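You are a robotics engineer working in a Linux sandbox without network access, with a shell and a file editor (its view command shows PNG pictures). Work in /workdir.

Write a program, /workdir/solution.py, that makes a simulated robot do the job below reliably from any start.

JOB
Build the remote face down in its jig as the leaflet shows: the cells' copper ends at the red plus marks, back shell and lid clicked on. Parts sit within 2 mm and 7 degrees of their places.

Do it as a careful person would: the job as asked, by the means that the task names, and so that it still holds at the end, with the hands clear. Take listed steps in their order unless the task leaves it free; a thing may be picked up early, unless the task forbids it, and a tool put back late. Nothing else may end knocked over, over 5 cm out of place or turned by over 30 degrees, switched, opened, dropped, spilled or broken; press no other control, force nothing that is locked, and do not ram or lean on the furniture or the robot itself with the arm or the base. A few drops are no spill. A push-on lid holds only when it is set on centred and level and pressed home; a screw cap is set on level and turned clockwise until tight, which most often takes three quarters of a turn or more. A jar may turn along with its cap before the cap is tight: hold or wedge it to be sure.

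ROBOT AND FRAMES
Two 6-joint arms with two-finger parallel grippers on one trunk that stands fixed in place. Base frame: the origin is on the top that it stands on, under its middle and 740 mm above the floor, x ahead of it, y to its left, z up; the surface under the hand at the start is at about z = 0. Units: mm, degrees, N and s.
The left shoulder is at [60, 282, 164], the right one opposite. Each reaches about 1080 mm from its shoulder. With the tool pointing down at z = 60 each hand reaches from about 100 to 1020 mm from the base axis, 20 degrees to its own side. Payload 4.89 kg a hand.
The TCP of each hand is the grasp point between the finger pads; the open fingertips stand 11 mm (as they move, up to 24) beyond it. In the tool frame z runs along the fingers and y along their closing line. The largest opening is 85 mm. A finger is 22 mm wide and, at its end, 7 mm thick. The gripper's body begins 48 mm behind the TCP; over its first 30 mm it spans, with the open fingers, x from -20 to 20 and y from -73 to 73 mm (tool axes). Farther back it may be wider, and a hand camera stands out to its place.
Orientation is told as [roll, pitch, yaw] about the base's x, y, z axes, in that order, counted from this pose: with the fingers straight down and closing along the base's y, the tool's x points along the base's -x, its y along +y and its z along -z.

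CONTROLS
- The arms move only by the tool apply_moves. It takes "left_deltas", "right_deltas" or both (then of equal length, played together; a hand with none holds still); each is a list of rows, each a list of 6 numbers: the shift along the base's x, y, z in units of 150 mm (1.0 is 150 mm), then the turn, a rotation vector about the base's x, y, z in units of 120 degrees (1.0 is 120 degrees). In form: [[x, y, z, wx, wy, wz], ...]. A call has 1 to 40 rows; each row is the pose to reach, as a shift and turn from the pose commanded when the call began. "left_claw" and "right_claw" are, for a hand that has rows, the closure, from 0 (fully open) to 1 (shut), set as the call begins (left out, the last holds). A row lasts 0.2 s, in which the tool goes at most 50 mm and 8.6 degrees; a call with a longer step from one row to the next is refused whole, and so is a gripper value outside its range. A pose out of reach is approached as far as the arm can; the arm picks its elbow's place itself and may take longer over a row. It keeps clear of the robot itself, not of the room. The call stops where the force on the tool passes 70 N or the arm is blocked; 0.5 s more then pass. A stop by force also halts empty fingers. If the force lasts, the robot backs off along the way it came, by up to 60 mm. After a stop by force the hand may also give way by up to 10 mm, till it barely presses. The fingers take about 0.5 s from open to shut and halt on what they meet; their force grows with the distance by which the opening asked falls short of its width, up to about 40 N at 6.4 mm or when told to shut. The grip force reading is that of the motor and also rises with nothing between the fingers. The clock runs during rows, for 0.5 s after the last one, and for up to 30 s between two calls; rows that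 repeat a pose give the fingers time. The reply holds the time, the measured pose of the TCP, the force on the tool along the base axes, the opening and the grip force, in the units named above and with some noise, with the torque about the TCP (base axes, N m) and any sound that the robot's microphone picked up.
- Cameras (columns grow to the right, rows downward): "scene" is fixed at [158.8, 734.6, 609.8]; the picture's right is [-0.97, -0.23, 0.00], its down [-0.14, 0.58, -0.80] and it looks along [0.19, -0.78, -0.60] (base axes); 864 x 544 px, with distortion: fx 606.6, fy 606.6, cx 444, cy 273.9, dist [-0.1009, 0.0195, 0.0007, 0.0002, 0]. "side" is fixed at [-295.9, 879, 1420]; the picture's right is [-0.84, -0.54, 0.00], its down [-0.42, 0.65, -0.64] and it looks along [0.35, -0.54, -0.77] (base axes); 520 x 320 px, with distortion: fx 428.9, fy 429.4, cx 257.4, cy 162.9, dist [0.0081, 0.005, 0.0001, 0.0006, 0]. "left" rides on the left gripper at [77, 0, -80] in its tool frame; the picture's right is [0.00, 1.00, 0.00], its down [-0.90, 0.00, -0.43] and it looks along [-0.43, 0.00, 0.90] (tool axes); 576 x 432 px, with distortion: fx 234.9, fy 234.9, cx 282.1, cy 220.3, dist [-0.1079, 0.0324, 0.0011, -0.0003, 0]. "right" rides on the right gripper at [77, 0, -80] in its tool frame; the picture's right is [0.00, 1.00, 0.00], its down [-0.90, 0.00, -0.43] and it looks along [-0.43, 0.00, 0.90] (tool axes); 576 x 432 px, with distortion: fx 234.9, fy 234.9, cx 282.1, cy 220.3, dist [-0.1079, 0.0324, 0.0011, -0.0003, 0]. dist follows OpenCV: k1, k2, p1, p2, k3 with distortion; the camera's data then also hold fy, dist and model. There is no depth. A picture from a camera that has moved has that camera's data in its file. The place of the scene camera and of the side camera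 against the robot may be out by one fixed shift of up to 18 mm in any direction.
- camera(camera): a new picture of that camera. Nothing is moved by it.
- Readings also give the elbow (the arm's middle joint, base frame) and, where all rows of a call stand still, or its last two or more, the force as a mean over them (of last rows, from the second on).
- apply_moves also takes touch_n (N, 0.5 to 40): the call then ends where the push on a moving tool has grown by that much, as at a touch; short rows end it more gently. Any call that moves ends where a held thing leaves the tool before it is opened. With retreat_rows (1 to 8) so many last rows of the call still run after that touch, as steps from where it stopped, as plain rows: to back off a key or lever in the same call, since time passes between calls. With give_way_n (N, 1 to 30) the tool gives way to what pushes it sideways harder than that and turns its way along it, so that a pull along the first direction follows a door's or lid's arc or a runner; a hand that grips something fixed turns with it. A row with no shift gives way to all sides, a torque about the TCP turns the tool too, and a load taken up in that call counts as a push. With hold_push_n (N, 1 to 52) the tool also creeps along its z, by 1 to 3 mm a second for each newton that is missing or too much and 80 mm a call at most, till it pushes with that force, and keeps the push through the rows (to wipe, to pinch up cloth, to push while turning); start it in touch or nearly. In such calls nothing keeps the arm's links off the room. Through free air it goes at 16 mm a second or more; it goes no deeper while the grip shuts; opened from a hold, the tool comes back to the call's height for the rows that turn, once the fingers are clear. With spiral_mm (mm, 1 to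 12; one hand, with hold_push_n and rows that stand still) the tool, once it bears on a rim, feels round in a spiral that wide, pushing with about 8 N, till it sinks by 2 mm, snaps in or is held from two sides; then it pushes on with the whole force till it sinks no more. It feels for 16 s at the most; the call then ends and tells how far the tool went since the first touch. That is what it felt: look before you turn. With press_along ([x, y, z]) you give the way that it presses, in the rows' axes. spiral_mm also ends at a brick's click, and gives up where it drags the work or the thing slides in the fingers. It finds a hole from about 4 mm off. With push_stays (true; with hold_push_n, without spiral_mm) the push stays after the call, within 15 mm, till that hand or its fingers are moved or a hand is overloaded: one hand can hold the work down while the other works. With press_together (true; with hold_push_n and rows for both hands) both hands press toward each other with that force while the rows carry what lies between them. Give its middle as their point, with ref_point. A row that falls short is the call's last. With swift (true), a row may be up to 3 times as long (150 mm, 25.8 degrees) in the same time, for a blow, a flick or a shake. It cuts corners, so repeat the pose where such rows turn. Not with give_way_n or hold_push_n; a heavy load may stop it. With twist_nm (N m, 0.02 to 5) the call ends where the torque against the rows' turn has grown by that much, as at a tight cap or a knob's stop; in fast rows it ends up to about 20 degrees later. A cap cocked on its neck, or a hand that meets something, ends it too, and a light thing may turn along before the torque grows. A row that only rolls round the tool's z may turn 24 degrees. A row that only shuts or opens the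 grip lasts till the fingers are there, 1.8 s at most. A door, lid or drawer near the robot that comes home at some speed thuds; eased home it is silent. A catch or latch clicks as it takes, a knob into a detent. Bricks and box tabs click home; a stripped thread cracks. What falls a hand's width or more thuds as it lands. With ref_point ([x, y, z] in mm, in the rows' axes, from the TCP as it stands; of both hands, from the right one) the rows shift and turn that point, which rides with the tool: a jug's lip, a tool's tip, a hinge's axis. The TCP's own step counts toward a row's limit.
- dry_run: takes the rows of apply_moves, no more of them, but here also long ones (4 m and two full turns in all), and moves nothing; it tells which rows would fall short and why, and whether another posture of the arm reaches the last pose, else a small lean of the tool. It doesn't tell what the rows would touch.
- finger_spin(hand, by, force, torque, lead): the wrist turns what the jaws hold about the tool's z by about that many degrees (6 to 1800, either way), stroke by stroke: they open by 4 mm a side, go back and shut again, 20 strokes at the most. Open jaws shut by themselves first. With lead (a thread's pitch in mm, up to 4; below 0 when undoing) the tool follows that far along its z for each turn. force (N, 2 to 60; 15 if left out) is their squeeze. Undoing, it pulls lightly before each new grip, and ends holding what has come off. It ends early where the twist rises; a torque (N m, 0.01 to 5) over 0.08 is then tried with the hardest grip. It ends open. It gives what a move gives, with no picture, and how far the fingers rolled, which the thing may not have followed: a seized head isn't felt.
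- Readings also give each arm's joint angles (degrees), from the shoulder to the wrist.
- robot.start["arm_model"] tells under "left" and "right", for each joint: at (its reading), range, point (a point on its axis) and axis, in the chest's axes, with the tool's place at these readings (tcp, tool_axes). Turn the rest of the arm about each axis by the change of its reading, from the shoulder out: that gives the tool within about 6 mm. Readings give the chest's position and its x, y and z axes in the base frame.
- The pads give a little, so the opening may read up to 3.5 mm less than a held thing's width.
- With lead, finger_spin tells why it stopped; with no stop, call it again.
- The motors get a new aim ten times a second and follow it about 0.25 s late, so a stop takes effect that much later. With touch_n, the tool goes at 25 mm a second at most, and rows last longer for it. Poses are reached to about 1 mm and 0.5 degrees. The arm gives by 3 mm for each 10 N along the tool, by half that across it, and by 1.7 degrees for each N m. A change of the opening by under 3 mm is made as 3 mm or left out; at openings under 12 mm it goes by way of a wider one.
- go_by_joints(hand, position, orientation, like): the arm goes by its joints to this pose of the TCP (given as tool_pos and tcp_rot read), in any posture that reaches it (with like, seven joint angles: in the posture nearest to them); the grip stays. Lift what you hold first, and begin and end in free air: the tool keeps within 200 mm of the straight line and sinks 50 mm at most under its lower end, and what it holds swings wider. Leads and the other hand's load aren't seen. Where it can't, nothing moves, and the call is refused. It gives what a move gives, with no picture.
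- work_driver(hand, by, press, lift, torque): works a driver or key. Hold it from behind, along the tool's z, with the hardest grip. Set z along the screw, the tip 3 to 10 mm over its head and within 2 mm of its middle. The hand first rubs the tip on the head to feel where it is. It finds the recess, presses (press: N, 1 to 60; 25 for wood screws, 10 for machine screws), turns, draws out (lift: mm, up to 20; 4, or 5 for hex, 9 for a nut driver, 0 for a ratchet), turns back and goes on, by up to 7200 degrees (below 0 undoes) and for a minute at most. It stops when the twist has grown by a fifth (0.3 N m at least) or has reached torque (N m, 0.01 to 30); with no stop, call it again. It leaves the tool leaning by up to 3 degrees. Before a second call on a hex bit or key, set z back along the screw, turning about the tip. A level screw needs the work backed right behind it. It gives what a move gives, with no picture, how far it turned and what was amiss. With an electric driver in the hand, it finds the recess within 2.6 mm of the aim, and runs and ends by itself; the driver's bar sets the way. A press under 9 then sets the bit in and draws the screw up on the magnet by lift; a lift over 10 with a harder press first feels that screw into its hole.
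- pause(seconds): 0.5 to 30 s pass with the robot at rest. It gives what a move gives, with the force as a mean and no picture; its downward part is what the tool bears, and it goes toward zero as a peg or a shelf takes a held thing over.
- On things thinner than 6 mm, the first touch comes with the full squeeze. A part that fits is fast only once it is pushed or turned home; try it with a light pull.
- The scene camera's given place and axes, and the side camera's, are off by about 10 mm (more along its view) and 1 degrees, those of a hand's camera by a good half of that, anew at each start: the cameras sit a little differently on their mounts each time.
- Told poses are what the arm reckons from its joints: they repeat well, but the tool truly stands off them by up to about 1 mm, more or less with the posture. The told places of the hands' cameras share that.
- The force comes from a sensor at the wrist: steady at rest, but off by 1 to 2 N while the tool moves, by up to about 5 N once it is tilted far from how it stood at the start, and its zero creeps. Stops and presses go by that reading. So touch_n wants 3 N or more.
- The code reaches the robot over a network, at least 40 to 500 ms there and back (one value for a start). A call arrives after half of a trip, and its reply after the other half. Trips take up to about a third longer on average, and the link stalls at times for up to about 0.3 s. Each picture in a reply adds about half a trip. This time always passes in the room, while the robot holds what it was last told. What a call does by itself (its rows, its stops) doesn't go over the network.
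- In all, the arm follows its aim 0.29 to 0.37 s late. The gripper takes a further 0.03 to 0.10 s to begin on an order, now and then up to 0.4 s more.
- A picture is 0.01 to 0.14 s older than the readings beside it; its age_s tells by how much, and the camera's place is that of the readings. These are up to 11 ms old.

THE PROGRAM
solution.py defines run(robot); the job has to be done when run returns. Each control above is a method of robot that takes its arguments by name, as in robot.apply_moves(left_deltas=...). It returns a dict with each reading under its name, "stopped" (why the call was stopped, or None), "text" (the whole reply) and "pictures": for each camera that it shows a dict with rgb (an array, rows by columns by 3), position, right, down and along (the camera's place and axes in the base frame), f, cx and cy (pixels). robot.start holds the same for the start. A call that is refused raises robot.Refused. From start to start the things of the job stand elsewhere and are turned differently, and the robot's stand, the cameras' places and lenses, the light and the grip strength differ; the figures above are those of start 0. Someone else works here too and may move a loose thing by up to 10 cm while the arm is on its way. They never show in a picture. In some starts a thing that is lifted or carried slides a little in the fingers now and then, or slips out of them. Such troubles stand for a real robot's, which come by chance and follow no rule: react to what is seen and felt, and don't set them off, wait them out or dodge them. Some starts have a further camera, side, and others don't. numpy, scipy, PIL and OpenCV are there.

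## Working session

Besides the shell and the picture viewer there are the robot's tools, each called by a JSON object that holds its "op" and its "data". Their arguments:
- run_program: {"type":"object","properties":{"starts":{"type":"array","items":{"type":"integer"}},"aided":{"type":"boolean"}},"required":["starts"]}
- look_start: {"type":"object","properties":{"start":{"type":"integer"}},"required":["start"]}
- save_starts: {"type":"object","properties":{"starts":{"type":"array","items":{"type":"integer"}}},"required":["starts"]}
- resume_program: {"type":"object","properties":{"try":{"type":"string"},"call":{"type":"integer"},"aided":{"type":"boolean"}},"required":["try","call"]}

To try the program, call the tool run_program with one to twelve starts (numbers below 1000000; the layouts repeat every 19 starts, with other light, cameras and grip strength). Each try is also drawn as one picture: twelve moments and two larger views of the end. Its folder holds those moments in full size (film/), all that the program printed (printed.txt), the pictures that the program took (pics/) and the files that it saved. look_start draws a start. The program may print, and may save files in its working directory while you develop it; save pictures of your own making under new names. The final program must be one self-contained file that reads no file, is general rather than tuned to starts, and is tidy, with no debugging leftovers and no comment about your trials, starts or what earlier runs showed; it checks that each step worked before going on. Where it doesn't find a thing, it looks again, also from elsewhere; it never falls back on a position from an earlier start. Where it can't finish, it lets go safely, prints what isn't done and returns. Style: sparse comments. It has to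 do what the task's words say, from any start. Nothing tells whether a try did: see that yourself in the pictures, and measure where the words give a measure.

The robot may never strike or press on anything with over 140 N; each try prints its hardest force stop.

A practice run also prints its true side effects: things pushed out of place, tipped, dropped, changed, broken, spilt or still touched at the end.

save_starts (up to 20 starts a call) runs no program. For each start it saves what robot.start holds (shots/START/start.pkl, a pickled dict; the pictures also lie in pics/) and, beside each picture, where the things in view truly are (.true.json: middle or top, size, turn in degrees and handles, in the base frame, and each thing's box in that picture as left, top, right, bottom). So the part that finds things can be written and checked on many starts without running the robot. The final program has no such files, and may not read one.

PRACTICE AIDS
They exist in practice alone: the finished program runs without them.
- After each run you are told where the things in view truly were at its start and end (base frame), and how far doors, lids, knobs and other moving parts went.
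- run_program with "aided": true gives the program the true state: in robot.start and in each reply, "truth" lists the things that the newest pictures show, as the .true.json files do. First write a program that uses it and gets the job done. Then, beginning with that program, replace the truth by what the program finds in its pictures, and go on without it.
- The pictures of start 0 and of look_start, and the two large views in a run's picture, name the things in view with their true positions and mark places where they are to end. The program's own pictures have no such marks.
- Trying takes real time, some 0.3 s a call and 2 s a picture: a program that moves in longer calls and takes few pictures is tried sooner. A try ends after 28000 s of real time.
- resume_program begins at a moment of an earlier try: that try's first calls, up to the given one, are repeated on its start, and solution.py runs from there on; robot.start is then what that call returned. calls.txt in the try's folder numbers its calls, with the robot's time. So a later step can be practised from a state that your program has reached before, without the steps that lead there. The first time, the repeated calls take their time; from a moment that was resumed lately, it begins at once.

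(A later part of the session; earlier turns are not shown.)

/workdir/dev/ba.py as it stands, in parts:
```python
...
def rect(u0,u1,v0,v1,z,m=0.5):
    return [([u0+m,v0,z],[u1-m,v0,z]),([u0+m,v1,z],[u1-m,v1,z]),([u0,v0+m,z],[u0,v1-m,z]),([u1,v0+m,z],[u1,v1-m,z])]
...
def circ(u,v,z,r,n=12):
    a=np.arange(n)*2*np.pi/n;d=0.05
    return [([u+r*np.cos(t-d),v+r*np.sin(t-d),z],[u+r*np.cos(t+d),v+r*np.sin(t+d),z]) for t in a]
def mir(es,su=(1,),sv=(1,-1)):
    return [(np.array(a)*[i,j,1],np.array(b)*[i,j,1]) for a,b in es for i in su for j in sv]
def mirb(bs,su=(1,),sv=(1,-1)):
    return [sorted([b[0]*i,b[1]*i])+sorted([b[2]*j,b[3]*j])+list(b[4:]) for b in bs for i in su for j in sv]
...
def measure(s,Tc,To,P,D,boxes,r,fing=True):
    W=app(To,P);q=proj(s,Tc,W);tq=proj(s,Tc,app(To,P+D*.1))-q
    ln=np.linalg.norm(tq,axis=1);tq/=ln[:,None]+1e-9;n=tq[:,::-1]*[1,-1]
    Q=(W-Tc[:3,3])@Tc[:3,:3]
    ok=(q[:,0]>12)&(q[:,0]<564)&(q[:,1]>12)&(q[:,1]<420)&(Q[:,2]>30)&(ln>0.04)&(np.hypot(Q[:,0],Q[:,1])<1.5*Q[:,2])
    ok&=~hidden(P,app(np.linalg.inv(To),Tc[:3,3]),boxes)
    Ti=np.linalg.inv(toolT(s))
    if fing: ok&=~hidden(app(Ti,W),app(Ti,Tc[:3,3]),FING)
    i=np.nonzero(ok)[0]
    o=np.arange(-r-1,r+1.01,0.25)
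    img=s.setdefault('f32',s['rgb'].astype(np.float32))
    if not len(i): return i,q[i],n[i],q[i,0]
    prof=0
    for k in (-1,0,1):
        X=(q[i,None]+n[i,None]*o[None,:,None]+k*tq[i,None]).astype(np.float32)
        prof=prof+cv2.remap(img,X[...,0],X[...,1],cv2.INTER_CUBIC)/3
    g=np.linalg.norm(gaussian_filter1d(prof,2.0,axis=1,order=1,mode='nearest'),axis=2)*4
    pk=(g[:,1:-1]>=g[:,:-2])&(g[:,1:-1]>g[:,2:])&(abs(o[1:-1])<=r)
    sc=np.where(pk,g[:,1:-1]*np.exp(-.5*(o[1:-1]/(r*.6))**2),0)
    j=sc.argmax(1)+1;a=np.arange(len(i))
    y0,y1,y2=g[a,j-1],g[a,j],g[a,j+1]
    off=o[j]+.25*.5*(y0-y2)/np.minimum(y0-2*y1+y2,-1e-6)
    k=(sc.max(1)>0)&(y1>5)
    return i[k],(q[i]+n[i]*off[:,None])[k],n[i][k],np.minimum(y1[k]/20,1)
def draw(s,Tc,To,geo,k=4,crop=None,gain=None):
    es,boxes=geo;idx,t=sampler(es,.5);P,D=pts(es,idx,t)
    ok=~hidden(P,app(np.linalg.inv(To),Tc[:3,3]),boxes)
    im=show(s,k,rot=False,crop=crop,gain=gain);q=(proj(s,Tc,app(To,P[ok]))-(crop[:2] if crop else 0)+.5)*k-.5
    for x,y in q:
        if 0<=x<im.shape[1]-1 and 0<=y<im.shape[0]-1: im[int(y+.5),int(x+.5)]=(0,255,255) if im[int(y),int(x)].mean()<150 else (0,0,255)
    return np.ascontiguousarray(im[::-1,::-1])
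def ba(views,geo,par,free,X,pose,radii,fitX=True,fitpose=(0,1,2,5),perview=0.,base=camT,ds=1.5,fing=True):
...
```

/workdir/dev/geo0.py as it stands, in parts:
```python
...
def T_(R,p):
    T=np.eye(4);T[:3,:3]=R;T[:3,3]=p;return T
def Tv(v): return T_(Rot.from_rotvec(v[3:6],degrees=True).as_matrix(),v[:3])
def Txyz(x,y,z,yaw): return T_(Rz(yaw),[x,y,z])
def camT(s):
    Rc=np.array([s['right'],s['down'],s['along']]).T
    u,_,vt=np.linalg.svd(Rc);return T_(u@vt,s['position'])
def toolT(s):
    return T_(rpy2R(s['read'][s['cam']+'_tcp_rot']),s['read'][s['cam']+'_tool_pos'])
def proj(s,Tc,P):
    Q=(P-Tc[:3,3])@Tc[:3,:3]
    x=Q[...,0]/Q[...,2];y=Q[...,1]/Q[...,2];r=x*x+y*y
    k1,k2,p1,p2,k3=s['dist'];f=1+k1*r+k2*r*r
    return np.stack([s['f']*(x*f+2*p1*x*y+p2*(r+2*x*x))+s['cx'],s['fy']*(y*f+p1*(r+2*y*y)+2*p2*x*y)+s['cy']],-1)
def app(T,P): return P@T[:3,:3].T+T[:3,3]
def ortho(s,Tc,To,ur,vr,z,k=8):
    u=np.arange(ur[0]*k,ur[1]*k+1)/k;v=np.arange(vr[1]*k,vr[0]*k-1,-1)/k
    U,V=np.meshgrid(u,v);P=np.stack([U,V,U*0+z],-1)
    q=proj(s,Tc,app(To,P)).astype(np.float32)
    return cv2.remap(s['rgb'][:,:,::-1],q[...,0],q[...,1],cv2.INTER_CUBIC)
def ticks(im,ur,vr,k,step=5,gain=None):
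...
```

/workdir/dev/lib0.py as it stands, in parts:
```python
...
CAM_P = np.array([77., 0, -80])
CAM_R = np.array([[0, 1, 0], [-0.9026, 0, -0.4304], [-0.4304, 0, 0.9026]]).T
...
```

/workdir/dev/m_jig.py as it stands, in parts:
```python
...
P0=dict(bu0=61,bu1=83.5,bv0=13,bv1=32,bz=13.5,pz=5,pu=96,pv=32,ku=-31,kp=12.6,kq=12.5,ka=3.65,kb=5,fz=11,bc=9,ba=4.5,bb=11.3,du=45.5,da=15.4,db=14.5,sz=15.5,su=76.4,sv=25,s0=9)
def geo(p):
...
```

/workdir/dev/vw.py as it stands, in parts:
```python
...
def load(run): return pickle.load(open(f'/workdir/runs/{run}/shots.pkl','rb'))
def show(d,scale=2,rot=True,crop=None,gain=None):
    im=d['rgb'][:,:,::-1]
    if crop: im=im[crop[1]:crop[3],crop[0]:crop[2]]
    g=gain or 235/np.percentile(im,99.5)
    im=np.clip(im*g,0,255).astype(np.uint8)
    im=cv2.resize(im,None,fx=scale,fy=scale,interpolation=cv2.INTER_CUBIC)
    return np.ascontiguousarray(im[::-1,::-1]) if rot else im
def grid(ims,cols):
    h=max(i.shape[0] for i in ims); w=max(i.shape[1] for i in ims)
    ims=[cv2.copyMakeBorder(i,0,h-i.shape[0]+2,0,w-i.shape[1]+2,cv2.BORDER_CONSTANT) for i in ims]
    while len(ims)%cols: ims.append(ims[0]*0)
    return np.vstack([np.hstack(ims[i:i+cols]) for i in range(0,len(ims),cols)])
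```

View /workdir/tmp/a.png

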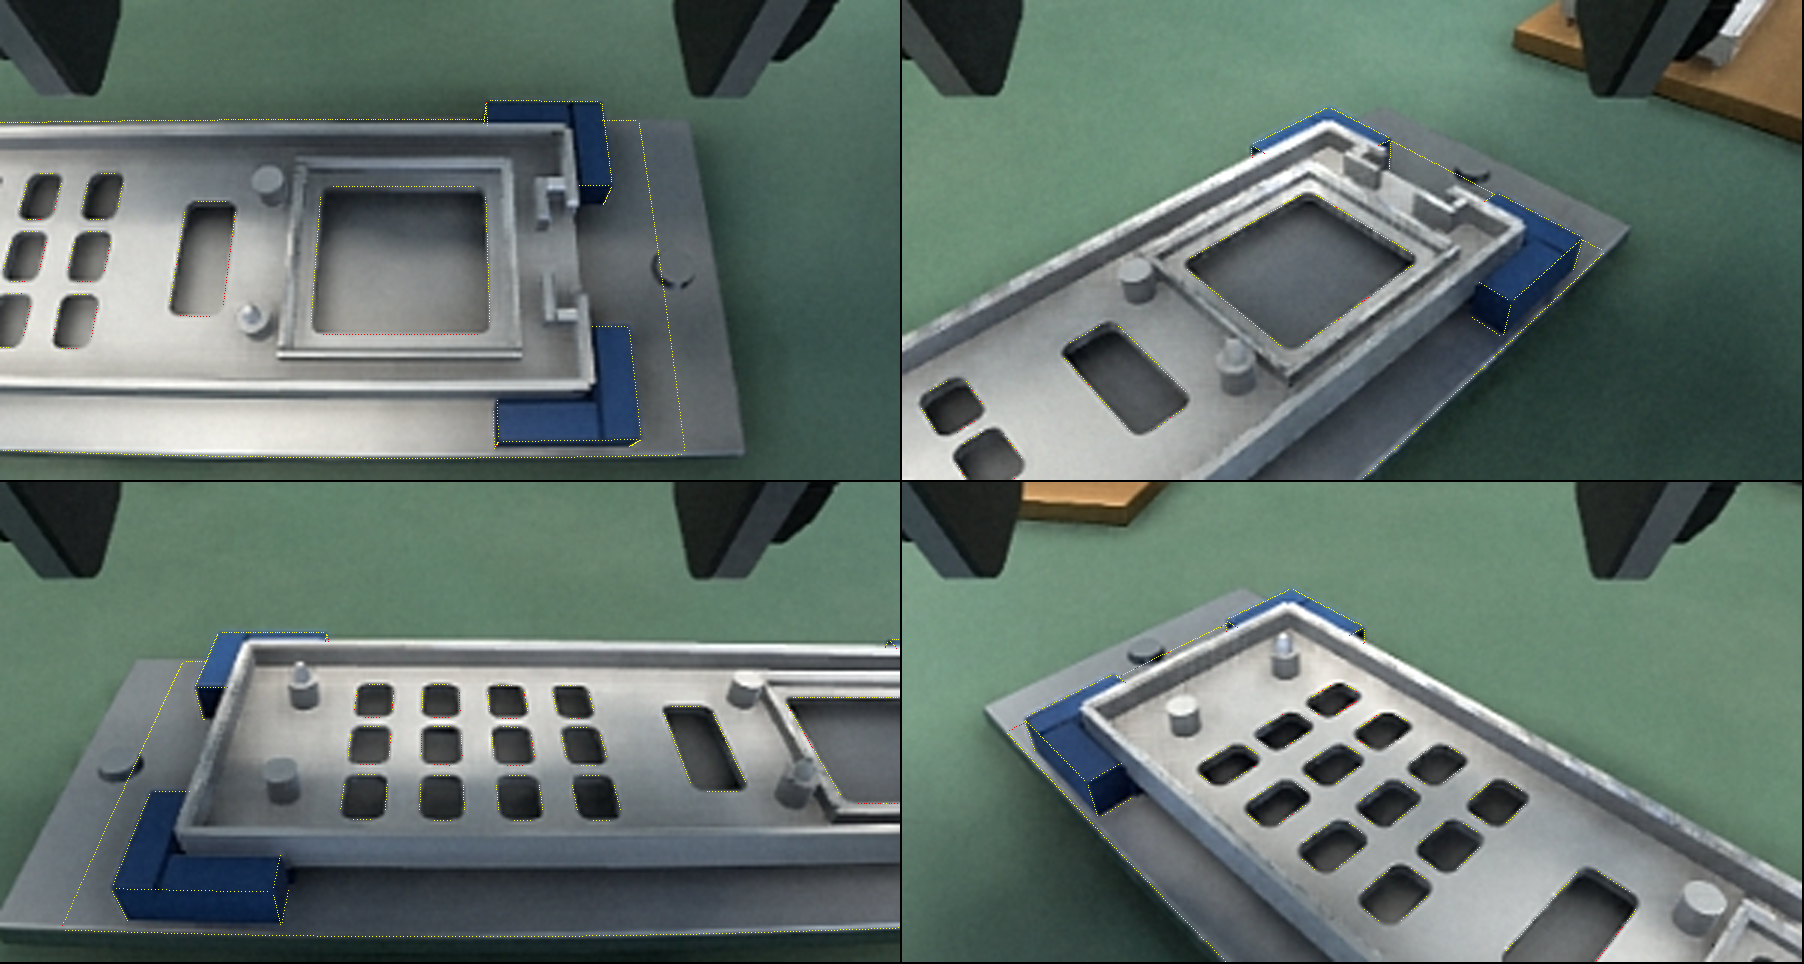

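```bash
cd /workdir/dev; cat >> ba.py <<'EOF'
def grads(s):
    if 'gx' not in s:
        f=cv2.GaussianBlur(s['rgb'].astype(np.float32),(0,0),0.5)
        f=cv2.resize(f,None,fx=3,fy=3,interpolation=cv2.INTER_CUBIC)
        s['gx']=cv2.Sobel(f,cv2.CV_32F,1,0);s['gy']=cv2.Sobel(f,cv2.CV_32F,0,1)
    return s['gx'],s['gy']
def section(V,Cs,To,axis,along,ar,br,k=20,n=8,cap=60.,step=1):
    """edges parallel to `axis`, back-projected on the plane of the other two axes"""
    ax=[i for i in range(3) if i!=axis]
    a=np.arange(ar[0]*k,ar[1]*k+1)/k;b=np.arange(br[1]*k,br[0]*k-1,-1)/k;A,B=np.meshgrid(a,b);acc=0
    for s,C in zip(V,Cs):
        gx,gy=grads(s);g=0
        for t in np.linspace(along[0],along[1],n):
            P=np.zeros(A.shape+(3,));P[...,ax[0]]=A;P[...,ax[1]]=B;P[...,axis]=t
            q=proj(s,C,app(To,P));c=P.mean((0,1));d=proj(s,C,app(To,c+np.eye(3)[axis]*.1))-proj(s,C,app(To,c));w=min(1,np.linalg.norm(d)/.1);d/=np.linalg.norm(d)
            q=((q+.5)*3-.5).astype(np.float32)
            g=g+w*(cv2.remap(gx,q[...,0],q[...,1],cv2.INTER_LINEAR)*d[1]-cv2.remap(gy,q[...,0],q[...,1],cv2.INTER_LINEAR)*d[0])/n
        g=np.linalg.norm(g,axis=2);r=np.maximum(g-cv2.GaussianBlur(g,(0,0),k*.3),0)
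        acc=acc+np.tanh(r/(cap*.1))
    im=cv2.applyColorMap((255*(acc/acc.max())**2).astype(np.uint8),cv2.COLORMAP_INFERNO)
    for u in range(int(np.ceil(ar[0])),int(ar[1])+1):
        for v in range(int(np.ceil(br[0])),int(br[1])+1):
            cv2.circle(im,(int((u-ar[0])*k),int((br[1]-v)*k)),2 if u%5==0 and v%5==0 else 0,(255,255,0),-1)
        if u%5==0: cv2.putText(im,str(u),(int((u-ar[0])*k)-8,12),0,0.45,(255,255,255),1)
    for v in range(int(np.ceil(br[0])),int(br[1])+1):
        if v%5==0: cv2.putText(im,str(v),(0,int((br[1]-v)*k)+4),0,0.45,(255,255,255),1)
    from scipy.ndimage import maximum_filter
    pk=np.argwhere((acc==maximum_filter(acc,int(k*.8)))&(acc>.55*acc.max()))
    print('axis',axis,along,sorted([(round(a[j],2),round(b[i],2),round(acc[i,j]/acc.max(),2)) for i,j in pk]).__repr__().replace('np.float64','').replace('np.float32','').replace('((','[').replace('))',']').replace('), (',' ') )
    return im
EOF
cat > t1.py <<'EOF'
from m_jig import *
S=load('005_start0');V=[s for s in S if s['tag'].startswith('jig')]
par,X,J,dv=pickle.load(open('jig.pkl','rb'))
par['pu']=104
fr=[k for k in P0 if k[0]!='s']
par,X,J,_=ba(V,geo,par,fr,X,J,[4,3,2,1.5],fitpose=[0,1,5])
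ba(V,geo,par,fr,X,J,[2,1.5],fitpose=[0,1,5],base=lambda s:toolT(s)@T_(CAM_R,CAM_P))
par,X,J,dv=ba(V,geo,par,fr,X,J,[2,1.5,1.5],fitpose=[0,1,5],perview=.1)
pickle.dump((par,X,J,dv),open('jig.pkl','wb'))
C=[camT(s)@Tv(X)@Tv(d) for s,d in zip(V,dv)]
A=slice(0,15);B=slice(15,30)
ims=[section(V[A],C[A],J,0,(35,55),(10,30),(8,22)),section(V[A],C[A],J,0,(35,55),(-30,-10),(8,22)),section(V[A],C[A],J,1,(-9,9),(20,40),(8,22)),section(V[A],C[A],J,1,(-4,4),(58,78),(8,22)),
 section(V[A],C[A],J,1,(13,21),(60,80),(8,22)),section(V[A],C[A],J,1,(6,8.5),(60,80),(8,22),n=3),section(V[B],C[B],J,1,(-10,10),(-85,-65),(8,22)),section(V[A],C[A],J,0,(72,73.5),(0,20),(8,22),n=3)]
cv2.imwrite('../tmp/a.png',grid(ims,4))
EOF
time python3 t1.py
```

```text
n 17368 med 0.212 X [-5.45  2.3  12.39  0.01 -0.81 -0.12] pose [278.28 -45.11   0.  ] [  0.     0.   -90.01]
{'bu0': 61.03, 'bu1': 83.97, 'bv0': 13.68, 'bv1': 32.75, 'bz': 13.86, 'pz': 5.42, 'pu': 104.56, 'pv': 34.19, 'ku': -31.22, 'kp': 12.5, 'kq': 12.48, 'ka': 3.51, 'kb': 4.99, 'fz': 11.89, 'bc': 9.02, 'ba': 4.81, 'bb': 11.28, 'du': 44.97, 'da': 15.43, 'db': 14.36}
n 17153 med 0.227 X [-5.27  2.29 12.45  0.03 -0.89 -0.08] pose [278.21 -44.99   0.  ] [  0.     0.   -90.06]
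{'bu0': 61.04, 'bu1': 84.02, 'bv0': 13.69, 'bv1': 32.79, 'bz': 13.38, 'pz': 5.12, 'pu': 104.48, 'pv': 34.16, 'ku': -31.28, 'kp': 12.5, 'kq': 12.48, 'ka': 3.52, 'kb': 5.0, 'fz': 11.43, 'bc': 8.94, 'ba': 4.81, 'bb': 11.29, 'du': 44.95, 'da': 15.43, 'db': 14.36}
n 17194 med 0.163 X [-5.42  2.28 12.41  0.01 -0.81 -0.13] pose [278.27 -45.08   0.  ] [  0.   0. -90.]
{'bu0': 61.03, 'bu1': 83.98, 'bv0': 13.69, 'bv1': 32.76, 'bz': 13.83, 'pz': 5.42, 'pu': 104.53, 'pv': 34.18, 'ku': -31.2, 'kp': 12.5, 'kq': 12.48, 'ka': 3.52, 'kb': 4.99, 'fz': 11.87, 'bc': 9.02, 'ba': 4.81, 'bb': 11.29, 'du': 44.97, 'da': 15.42, 'db': 14.38}
axis 0 (35, 55) [[13.4 20.15 0.69], [13.5 18.9 0.57], [13.6 17.6 0.61], [14.0 18.85 0.61], [14.05 16.8 0.6], [14.05 19.9 0.62], [14.2 15.65 0.61], [14.3 14.75 0.66], [14.5 11.6 0.93], [14.7 9.85 0.65], [14.95 8.2 0.63], [16.8 14.45 0.66], [17.05 12.0 0.66], [17.6 13.65 0.69], [18.1 16.8 0.7], [18.4 21.1 0.7], [18.5 20.4 0.74], [18.55 12.4 0.63], [18.6 18.95 0.63], [18.7 17.95 0.59], [18.75 10.9 0.77], [18.75 17.55 0.59], [18.95 8.65 0.57], [19.0 8.0 0.63], [19.2 14.9 0.92], [19.55 13.35 0.85], [19.75 11.6 0.67], [19.85 10.85 0.6], [20.05 9.65 0.71], [20.15 8.85 0.7], [21.75 19.7 0.66], [21.95 18.6 0.65], [22.2 17.25 0.72], [22.35 21.7 0.62], [22.5 20.9 0.6], [22.65 13.6 0.58], [22.8 18.8 0.77], [22.95 12.3 0.78], [22.95 17.95 0.68], [23.2 16.35 1.0], [23.75 13.1 0.66], [24.15 10.7 0.69], [24.15 11.4 0.67], [24.35 9.85 0.68], [25.2 8.3 0.68], [25.3 17.15 0.8], [25.85 13.75 0.62]]
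axis 0 (35, 55) [[-25.9 14.5 0.61], [-25.45 10.4 0.66], [-25.35 8.0 0.61], [-25.2 16.95 0.79], [-24.8 10.75 0.62], [-24.65 9.1 0.83], [-24.65 18.7 0.57], [-24.35 11.95 0.64], [-24.3 20.6 0.63], [-24.05 21.75 0.62], [-23.9 12.35 0.63], [-23.6 14.1 0.79], [-23.45 15.25 0.81], [-23.3 16.35 0.9], [-22.95 19.3 0.65], [-22.9 12.25 0.74], [-22.85 19.85 0.64], [-22.65 13.75 0.62], [-22.35 15.05 0.59], [-22.05 22.0 0.58], [-20.25 8.7 0.65], [-19.9 10.15 0.69], [-19.45 12.75 0.85], [-19.2 15.1 1.0], [-19.05 8.5 0.57], [-18.95 10.1 0.6], [-18.9 9.25 0.64], [-18.8 11.85 0.83], [-18.75 16.95 0.75], [-18.75 18.4 0.74], [-18.2 14.9 0.87], [-18.05 16.05 0.69], [-17.9 16.6 0.68], [-17.7 17.35 0.69], [-17.65 9.6 0.83], [-17.4 11.2 0.76], [-17.1 12.65 0.71], [-16.9 13.5 0.64], [-16.65 14.75 0.57], [-16.6 15.55 0.55], [-15.25 8.0 0.7], [-15.1 8.8 0.57], [-14.85 10.05 0.58], [-14.55 12.45 0.84], [-14.2 9.2 0.68], [-14.1 10.95 0.81]]
axis 1 (-9, 9) [[24.4 13.45 0.72], [24.7 14.8 0.84], [24.9 16.0 0.6], [25.05 8.8 0.58], [25.05 11.05 0.76], [25.25 9.35 0.55], [25.25 12.35 0.67], [25.45 11.0 0.78], [25.75 13.05 0.7], [25.75 13.75 0.63], [25.75 14.7 0.85], [25.8 8.0 0.61], [25.85 15.75 0.69], [26.3 9.0 0.82], [26.45 17.0 0.61], [26.5 17.7 0.6], [26.6 11.45 0.86], [26.8 13.85 0.79], [26.85 12.4 0.91], [27.0 21.0 0.58], [27.35 15.75 0.66], [27.5 15.05 0.63], [27.75 19.0 0.57], [28.1 21.55 0.7], [28.95 8.0 0.58], [29.05 9.9 0.72], [29.5 11.95 1.0], [30.25 18.4 0.61]]
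axis 1 (-4, 4) [[59.15 21.2 0.59], [59.4 18.0 0.59], [59.8 21.85 0.57], [59.85 12.9 0.57], [59.9 10.45 0.62], [59.95 19.8 0.59], [60.1 16.95 0.59], [60.2 18.65 0.58], [60.25 15.55 0.56], [60.55 11.55 0.99], [60.7 9.1 0.87], [60.85 8.0 0.66], [61.7 8.4 0.57], [62.3 21.25 0.61], [62.65 15.55 0.68], [62.65 18.75 0.65], [63.05 12.5 0.85], [63.2 11.7 0.9], [63.4 13.25 0.82], [63.8 8.1 0.63], [63.85 9.85 0.63], [63.9 16.7 0.8], [64.2 14.55 0.89], [64.5 12.15 0.86], [64.5 22.0 0.62], [64.6 11.1 0.97], [64.6 21.25 0.59], [64.7 20.15 0.56], [64.8 13.65 0.75], [64.9 9.8 0.7], [64.9 18.25 0.66], [64.95 19.05 0.62], [65.0 8.85 0.74], [65.0 17.65 0.67], [65.4 14.7 0.97], [65.6 12.6 0.93], [65.85 11.2 0.79], [66.1 9.45 0.76], [66.2 8.7 0.74], [66.3 8.0 0.66], [74.5 22.0 0.56], [76.6 11.65 1.0]]
axis 1 (13, 21) [[63.35 13.25 0.59], [63.55 11.6 0.59], [64.25 14.7 0.58], [64.3 14.25 0.6], [64.4 15.6 0.63], [64.6 11.2 0.7], [64.75 11.75 0.66], [64.95 17.55 0.57], [65.0 10.4 0.64], [65.0 18.35 0.6], [65.1 9.65 0.56], [65.3 14.55 0.98], [65.7 13.05 0.8], [65.75 11.25 0.7], [66.05 9.2 0.67], [66.15 8.5 0.66], [70.6 9.7 0.57], [72.1 8.15 0.55], [73.4 17.35 0.58], [73.55 21.45 0.58], [73.8 20.1 0.58], [73.95 18.8 0.61], [74.4 11.8 0.64], [74.65 16.05 0.87], [74.75 9.0 0.59], [74.9 13.95 0.63], [74.95 8.2 0.57], [75.05 12.75 0.71], [75.3 11.4 0.61], [75.45 20.9 0.69], [75.6 10.2 0.66], [75.7 21.7 0.56], [75.8 11.0 0.64], [75.8 19.0 0.73], [75.95 18.45 0.73], [76.45 17.05 1.0], [76.85 14.6 0.59], [76.95 20.55 0.57], [77.15 19.55 0.6], [77.25 13.6 0.71], [77.4 17.8 0.59], [77.7 12.85 0.75], [77.75 10.85 0.72], [77.75 12.1 0.72], [77.95 15.35 0.79], [78.1 9.45 0.57], [78.2 9.0 0.58], [78.25 14.25 0.76], [78.6 8.25 0.55], [78.65 12.7 0.55], [79.25 9.55 0.63]]
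axis 1 (6, 8.5) [[60.1 17.15 0.55], [60.1 19.55 0.55], [60.4 13.85 0.57], [60.55 11.65 0.87], [60.75 9.3 0.67], [60.75 9.95 0.69], [60.85 8.0 0.64], [62.2 20.95 0.58], [62.45 18.85 0.64], [62.8 16.0 0.57], [62.9 15.1 0.59], [63.4 13.35 0.66], [63.55 8.75 0.65], [63.55 11.55 0.79], [63.9 17.15 0.7], [64.25 15.65 0.64], [64.3 14.25 0.72], [64.45 22.0 0.62], [64.5 12.65 0.67], [64.5 21.15 0.73], [64.55 11.95 0.78], [64.6 11.25 0.88], [64.85 18.6 0.66], [64.95 8.05 0.63], [64.95 17.55 0.65], [65.35 14.8 1.0], [65.65 13.1 0.84], [65.8 11.7 0.65], [66.0 9.55 0.75], [66.1 8.65 0.61], [66.3 8.0 0.6], [67.45 22.0 0.62], [67.9 19.1 0.68], [68.05 18.5 0.62], [68.1 17.6 0.59], [68.6 14.45 0.61], [68.6 21.65 0.59], [68.65 13.85 0.61], [68.7 13.15 0.67], [68.8 12.6 0.66], [68.8 20.05 0.77], [68.9 18.4 0.69], [69.05 11.95 0.63], [69.3 16.6 1.0], [69.8 13.8 0.6], [70.0 14.75 0.59], [70.05 22.0 0.67], [70.2 20.75 0.84], [70.35 10.55 0.81], [70.6 18.75 0.72], [70.8 17.15 0.85], [70.85 9.0 0.6], [71.0 8.0 0.57], [71.1 15.5 0.73], [71.2 13.9 0.55], [71.5 12.55 0.64], [71.5 16.55 0.81], [71.95 9.45 0.57], [73.1 18.5 0.59], [73.3 21.85 0.57], [74.5 16.35 0.69], [75.5 20.7 0.57], [76.1 18.45 0.58], [76.5 16.6 0.74], [76.6 11.6 0.7], [77.2 10.9 0.72]]
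axis 1 (-10, 10) [[-77.7 11.35 0.58], [-77.6 13.55 0.7], [-77.15 8.0 0.68], [-76.7 10.3 0.8], [-76.45 9.85 0.8], [-76.4 16.95 0.98], [-76.35 9.1 0.78], [-75.9 14.95 0.63], [-75.8 18.55 0.74], [-75.7 10.85 0.69], [-75.3 8.45 0.66], [-75.25 9.15 0.64], [-75.2 12.85 0.66], [-75.15 17.55 0.8], [-75.1 9.95 0.71], [-75.0 16.95 0.88], [-74.8 15.4 1.0], [-74.6 11.75 0.98], [-74.3 16.1 0.94], [-73.95 17.45 0.75], [-73.95 18.6 0.71], [-73.85 13.65 0.82], [-73.6 21.45 0.64], [-73.55 16.75 0.64], [-73.25 20.7 0.63], [-72.95 17.25 0.6], [-72.95 22.0 0.59], [-72.7 18.4 0.8], [-72.4 19.85 0.76], [-72.2 21.1 0.62]]
axis 0 (72, 73.5) [[7.9 18.45 0.56], [11.0 18.15 0.64], [11.1 16.55 0.97], [12.1 19.65 0.65], [12.2 18.0 0.59], [12.4 15.1 0.68], [12.55 13.55 0.72], [13.05 21.85 0.58], [13.2 20.4 0.55], [13.65 17.05 1.0], [13.9 13.85 0.73], [13.95 12.35 0.59], [14.1 10.7 0.62], [14.25 9.3 0.7]]
real	0m22.886s
user	0m24.517s
sys	0m2.944s
```

View /workdir/tmp/a.png

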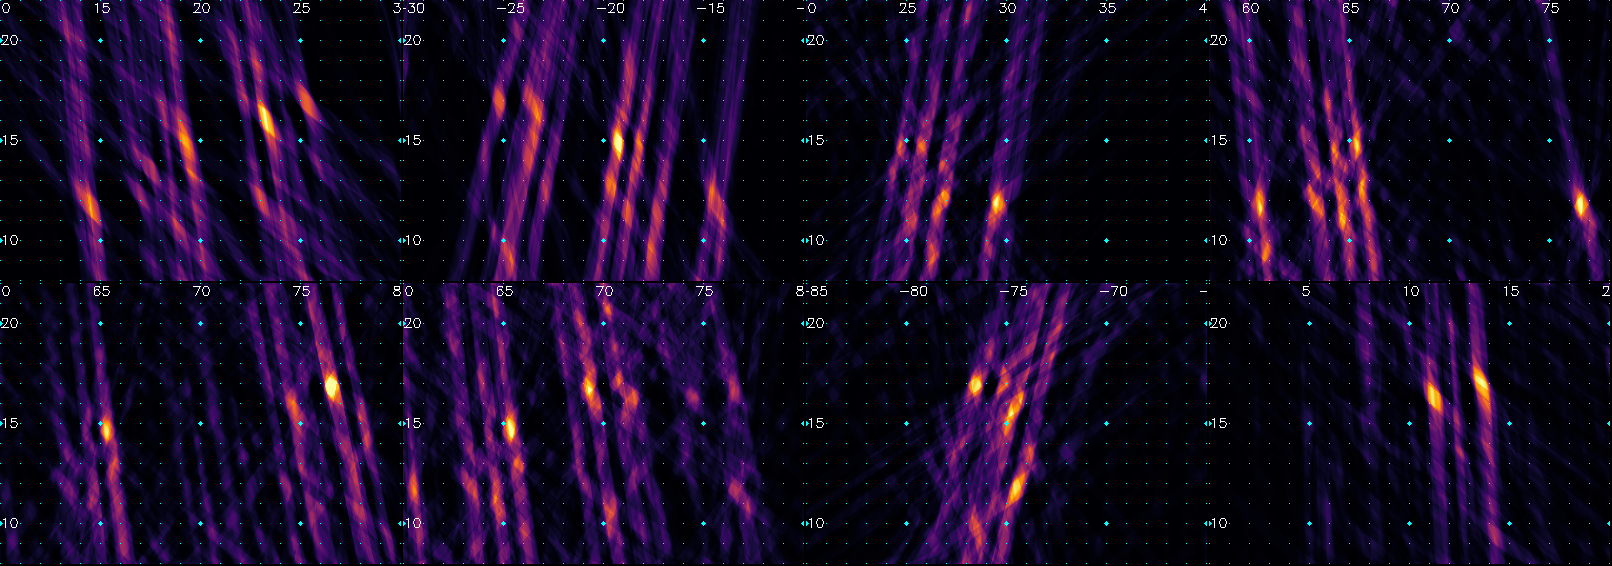

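```bash
cd /workdir/dev; sed -i "s/^    print('axis',axis.*/    if 0: print(pk)/" ba.py; cat > t2.py <<'EOF'
from m_jig import *
S=load('005_start0');V=[s for s in S if s['tag'].startswith('jig')]
par,X,J,dv=pickle.load(open('jig.pkl','rb'))
C=[camT(s)@Tv(X)@Tv(d) for s,d in zip(V,dv)]
par.update(p1u=21,p1v=12.8,p2u=-62.5,p2v=12,pr=2.7,pt=16.5,pinr=1.3,pinz=20.8,rz=17,rv=25.1,ru=76.4,fo=19.3,ft=14.8,f0=24.7,f1=65.3,w0=69.3,w1=71.3,wz=16.8,wv=5,wo=13.3,wi=11.3,nv=8.3,bou=94,bor=4,boz=7.5,tz=0)
def geo2(p):
    E,B=geo(p);g=type('g',(),p)
    E+=circ(g.p1u,g.p1v,g.pt,g.pr)+circ(g.p2u,-g.p2v,g.pt,g.pr)+circ(g.p1u,-g.p1v,g.pt,g.pr)+circ(g.p2u,g.p2v,g.pt,g.pr)
    E+=mir([([-g.ru+1,g.rv,g.rz],[g.ru-1,g.rv,g.rz]),([-g.ru,0,g.rz],[-g.ru,24,g.rz]),([g.ru,9,g.rz],[g.ru,24,g.rz])])
    E+=rect(g.f0,g.f1,-g.fo,g.fo,g.ft)
    E+=mir([([g.w0,g.wv+.5,g.wz],[g.w0,g.wo-.5,g.wz]),([g.w0,g.wv,g.fz+.5],[g.w0,g.wv,g.wz-.5]),([g.w0+.3,g.wv,g.wz],[g.w1-.6,g.wv,g.wz]),([g.w0+.5,g.wo,g.wz],[74,g.wo,g.wz]),([g.ru,g.nv,g.fz+.5],[g.ru,g.nv,g.wz-.5]),([75,g.nv,g.wz],[76.2,g.nv,g.wz])])
    B+=mirb([[g.w0,g.w1,g.wv,g.wo,9,g.wz],[g.w0,75,g.wi,g.wo,9,g.wz]])
    E+=circ(g.bou,0,g.boz,g.bor)+circ(-g.bou,0,g.boz,g.bor)
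    E+=rect(-g.pu,g.pu,-g.pv,g.pv,g.tz)
    return E,B
fr='p1u p1v p2u p2v pr pt rz rv ru fo ft f0 f1 w0 wz wv wo nv bou bor boz tz'.split()
for s,c in zip(V,C): s['C']=c
par,_,_,_=ba(V,geo2,par,fr,np.zeros(6),J,[3,2,2,1.5,1],fitX=False,fitpose=[],base=lambda s:s['C'])
def geo3(p):
    E,B=geo2(p);g=type('g',(),p)
    for u,v in ((g.p1u,-g.p1v),(g.p2u,g.p2v)): E+=circ(u,v,18.8,1.35)+circ(u,v,20.8,.3)
    return E,B
pickle.dump(par,open('jig2.pkl','wb'))
def cr(i,P,w=40):
    q=proj(V[i],C[i],app(J,np.array(P,float))).astype(int);return draw(V[i],C[i],J,geo3(par),6,(q[0]-w,q[1]-30,q[0]+w,q[1]+30))
cv2.imwrite('../tmp/a.png',grid([cr(3,[21,-12,17]),cr(23,[-62,12,17]),cr(9,[72,0,15]),cr(2,[72,0,15]),cr(6,[72,0,15]),cr(14,[72,0,15])],3))
EOF
time python3 t2.py
```

```text
n 29348 med 0.149 X [0. 0. 0. 0. 0. 0.] pose [278.27 -45.08   0.  ] [  0.   0. -90.]
{'p1u': 20.52, 'p1v': 13.0, 'p2u': -62.99, 'p2v': 12.0, 'pr': 2.75, 'pt': 17.08, 'rz': 16.95, 'rv': 25.26, 'ru': 76.51, 'fo': 19.26, 'ft': 14.72, 'f0': 24.74, 'f1': 65.27, 'w0': 69.24, 'wz': 16.81, 'wv': 4.99, 'wo': 13.57, 'nv': 8.32, 'bou': 95.95, 'bor': 4.21, 'boz': 6.09, 'tz': 0.77}
real	0m4.291s
user	0m5.510s
sys	0m0.355s
```

View /workdir/tmp/a.png

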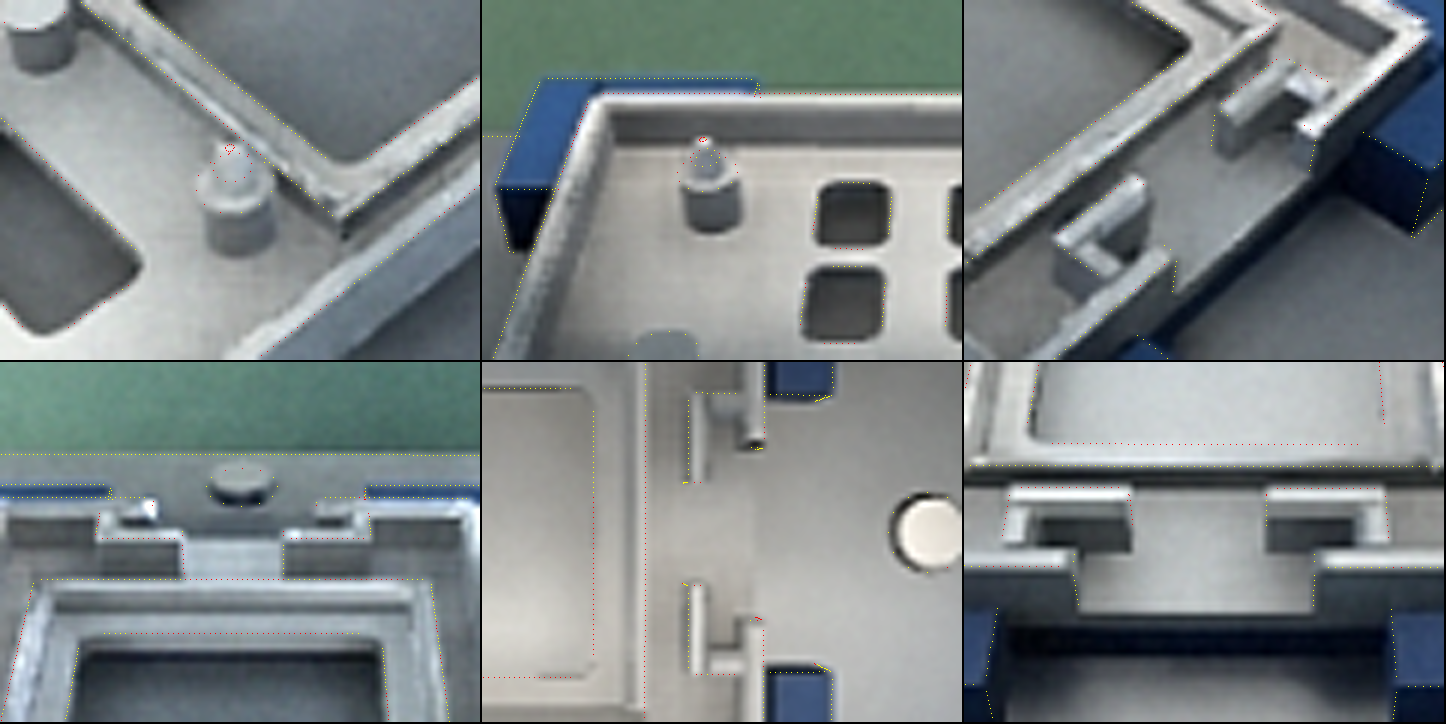

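```bash
cd /workdir/dev; cat > m_back.py <<'EOF'
from ba import *
P0=dict(L=76.4,W=25,H=21.5,u0=-16.5,h=12.5,fz=7,pu1=-36,pu2=-53,pv=8.3,nv=8.3,nz=7,z0=0)
def plus(u,v,z,a=2.9,b=.6):
    return [([u+i*1.2,v+j*b,z],[u+i*a,v+j*b,z]) for i in (1,-1) for j in (1,-1)]+[([u+j*b,v+i*1.2,z],[u+j*b,v+i*a,z]) for i in (1,-1) for j in (1,-1)]
def geo(p):
    g=type('g',(),p);E=[];B=[]
    E+=rect(g.u0,g.L,-g.W,g.W,g.H)+mir([([-g.L+1,g.W,g.h],[g.u0-1,g.W,g.h]),([-g.L,0,g.h],[-g.L,g.W-1,g.h]),([-g.L+1,g.W,g.z0],[g.L-1,g.W,g.z0]),([-g.L,0,g.z0],[-g.L,g.W-1,g.z0]),([g.L,9,g.z0],[g.L,g.W-1,g.z0]),
       ([g.L,g.W,1],[g.L,g.W,g.H-1]),([-g.L,g.W,1],[-g.L,g.W,g.h-1]),([g.u0,g.W,g.h+1],[g.u0,g.W,g.H-1]),([g.L,g.nv,1],[g.L,g.nv,g.nz-1]),([g.L,0,g.nz],[g.L,g.nv-1,g.nz])])
    E+=plus(g.pu1,g.pv,g.fz)+plus(g.pu2,-g.pv,g.fz)
    B+=[[g.u0,g.L,-g.W,g.W,0,g.H],[-g.L,0,-g.W,g.W,0,g.fz],[-g.L,-g.L+2,-g.W,g.W,0,g.h]]+mirb([[-g.L,0,g.W-2,g.W,0,g.h]])
    return E,B
if __name__=='__main__':
    S=load('005_start0');V=[s for s in S if s['tag'][:3] in('bay','top')]
    _,X,_,_=pickle.load(open('jig.pkl','rb'))
    J=Txyz(288,-298,8.8,-83)
    par,_,J,_=ba(V,geo,P0,list(P0)[:-1],X,J,[8,6,5,4,3,2,2],fitX=False,fitpose=[0,1,2,5])
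    par,_,J,dv=ba(V,geo,par,list(P0)[:-1],X,J,[2,1.5,1.5],fitX=False,fitpose=[0,1,2,3,4,5],perview=.15)
    C=[camT(s)@Tv(X)@Tv(d) for s,d in zip(V,dv)]
    pickle.dump((par,J,C),open('back.pkl','wb'))
    ims=[ticks(ortho(V[i],C[i],J,(-80,-10),(-28,28),par['fz']+3,10),(-80,-10),(-28,28),10) for i in (6,10)]
    cv2.imwrite('../tmp/a.png',grid(ims+[draw(V[i],C[i],J,geo(par),3.5,(190,150,390,290)) for i in (3,17)],2))
EOF
python3 m_back.py
```

```text
n 6456 med 0.218 X [-5.42  2.28 12.41  0.01 -0.81 -0.13] pose [ 288.77 -298.41   12.56] [  0.     0.   -83.31]
{'L': 76.42, 'W': 25.19, 'H': 17.62, 'u0': -15.77, 'h': 8.27, 'fz': 5.02, 'pu1': -35.99, 'pu2': -51.99, 'pv': 9.5, 'nv': 8.31, 'nz': 7.0}
n 6309 med 0.146 X [-5.42  2.28 12.41  0.01 -0.81 -0.13] pose [ 288.76 -298.46   12.63] [ -0.05   0.02 -83.33]
{'L': 76.44, 'W': 25.2, 'H': 17.51, 'u0': -15.82, 'h': 8.27, 'fz': 5.01, 'pu1': -36.05, 'pu2': -52.03, 'pv': 9.5, 'nv': 8.37, 'nz': 7.03}
```

View /workdir/tmp/a.png

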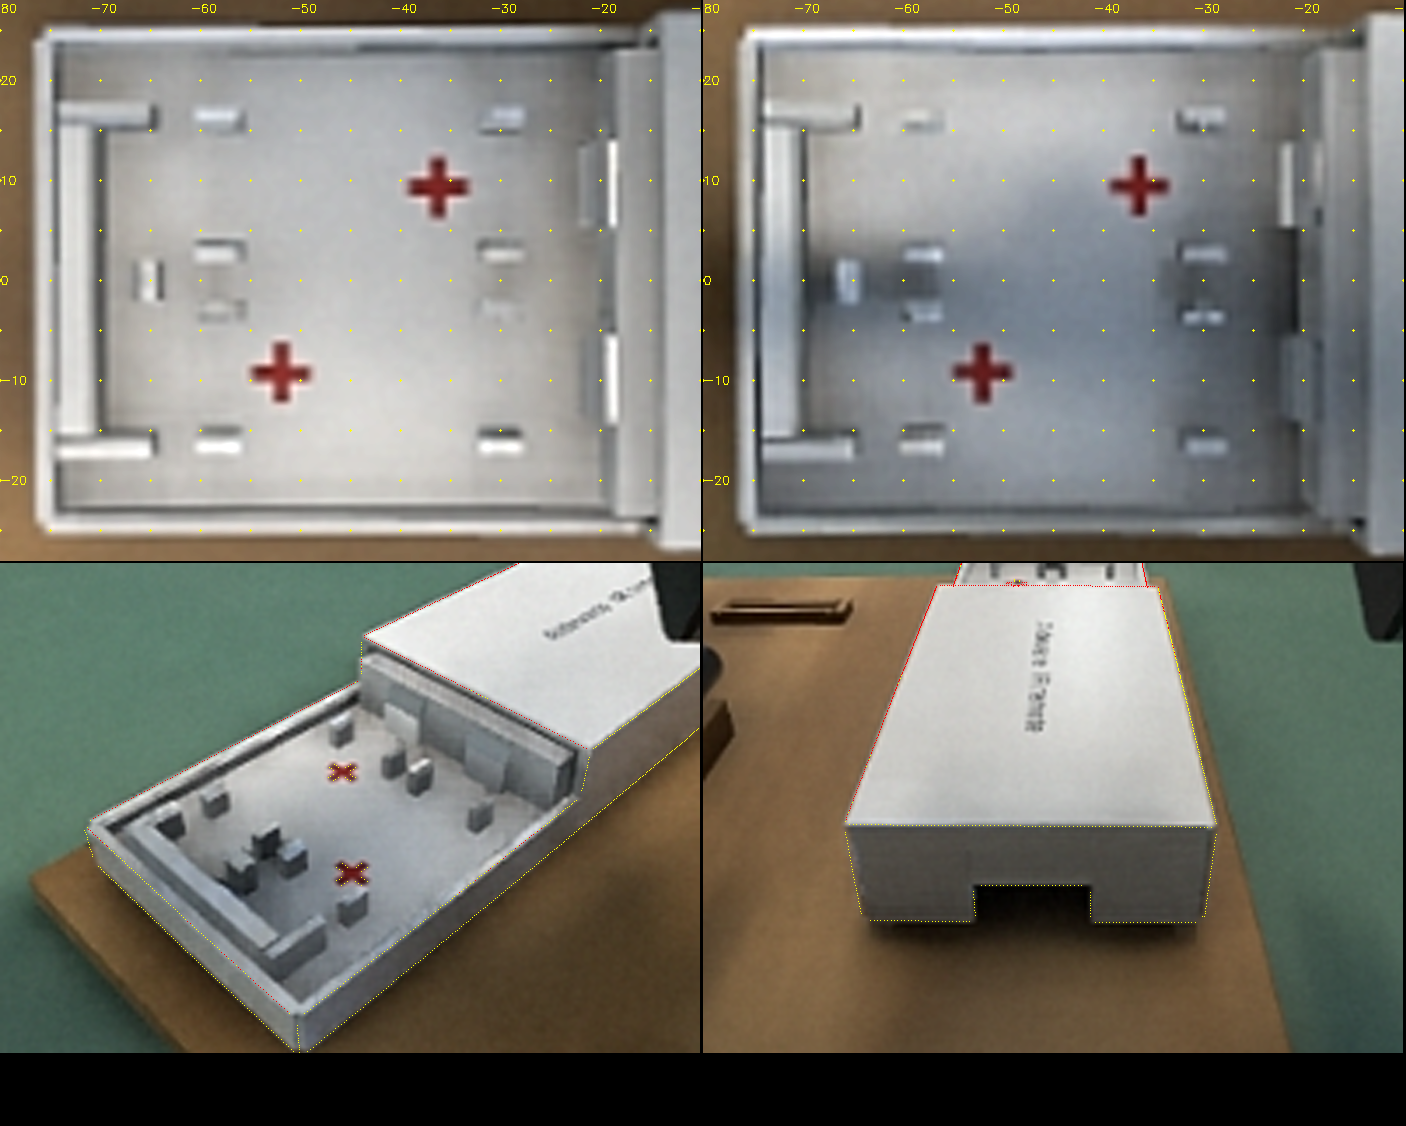

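```bash
cd /workdir/dev; cat > t3.py <<'EOF'
from m_back import *
S=load('005_start0');V=[s for s in S if s['tag'][:3] in('bay','top')][:16]
par,J,C=pickle.load(open('back.pkl','rb'));C=C[:16]
ims=[section(V,C,J,1,(5,13),(-80,-60),(2,20)),section(V,C,J,1,(-1.3,1.3),(-75,-55),(2,20),n=3),section(V,C,J,1,(6.5,12.5),(-30,-10),(2,20),n=4),section(V,C,J,1,(-12.5,-6.5),(-30,-10),(2,20),n=4),
section(V,C,J,0,(-59.5,-56.5),(0,20),(2,20),n=3),section(V,C,J,0,(-31.5,-28.5),(-20,0),(2,20),n=3),section(V,C,J,0,(-69,-65.5),(8,28),(2,20),n=3),section(V,C,J,0,(-69,-65.5),(-28,-8),(2,20),n=3)]
def cr(i,P,w=33):
    q=proj(V[i],C[i],app(J,np.array(P,float))).astype(int);return show(V[i],6,crop=(q[0]-w,q[1]-30,q[0]+w,q[1]+30))
ims+=[cr(3,[-20,5,9]),cr(2,[-20,0,9]),cr(7,[-20,5,9]),cr(13,[-68,5,9])]
cv2.imwrite('../tmp/a.png',grid(ims,4))
EOF
python3 t3.py
```

```text
(no output)
```

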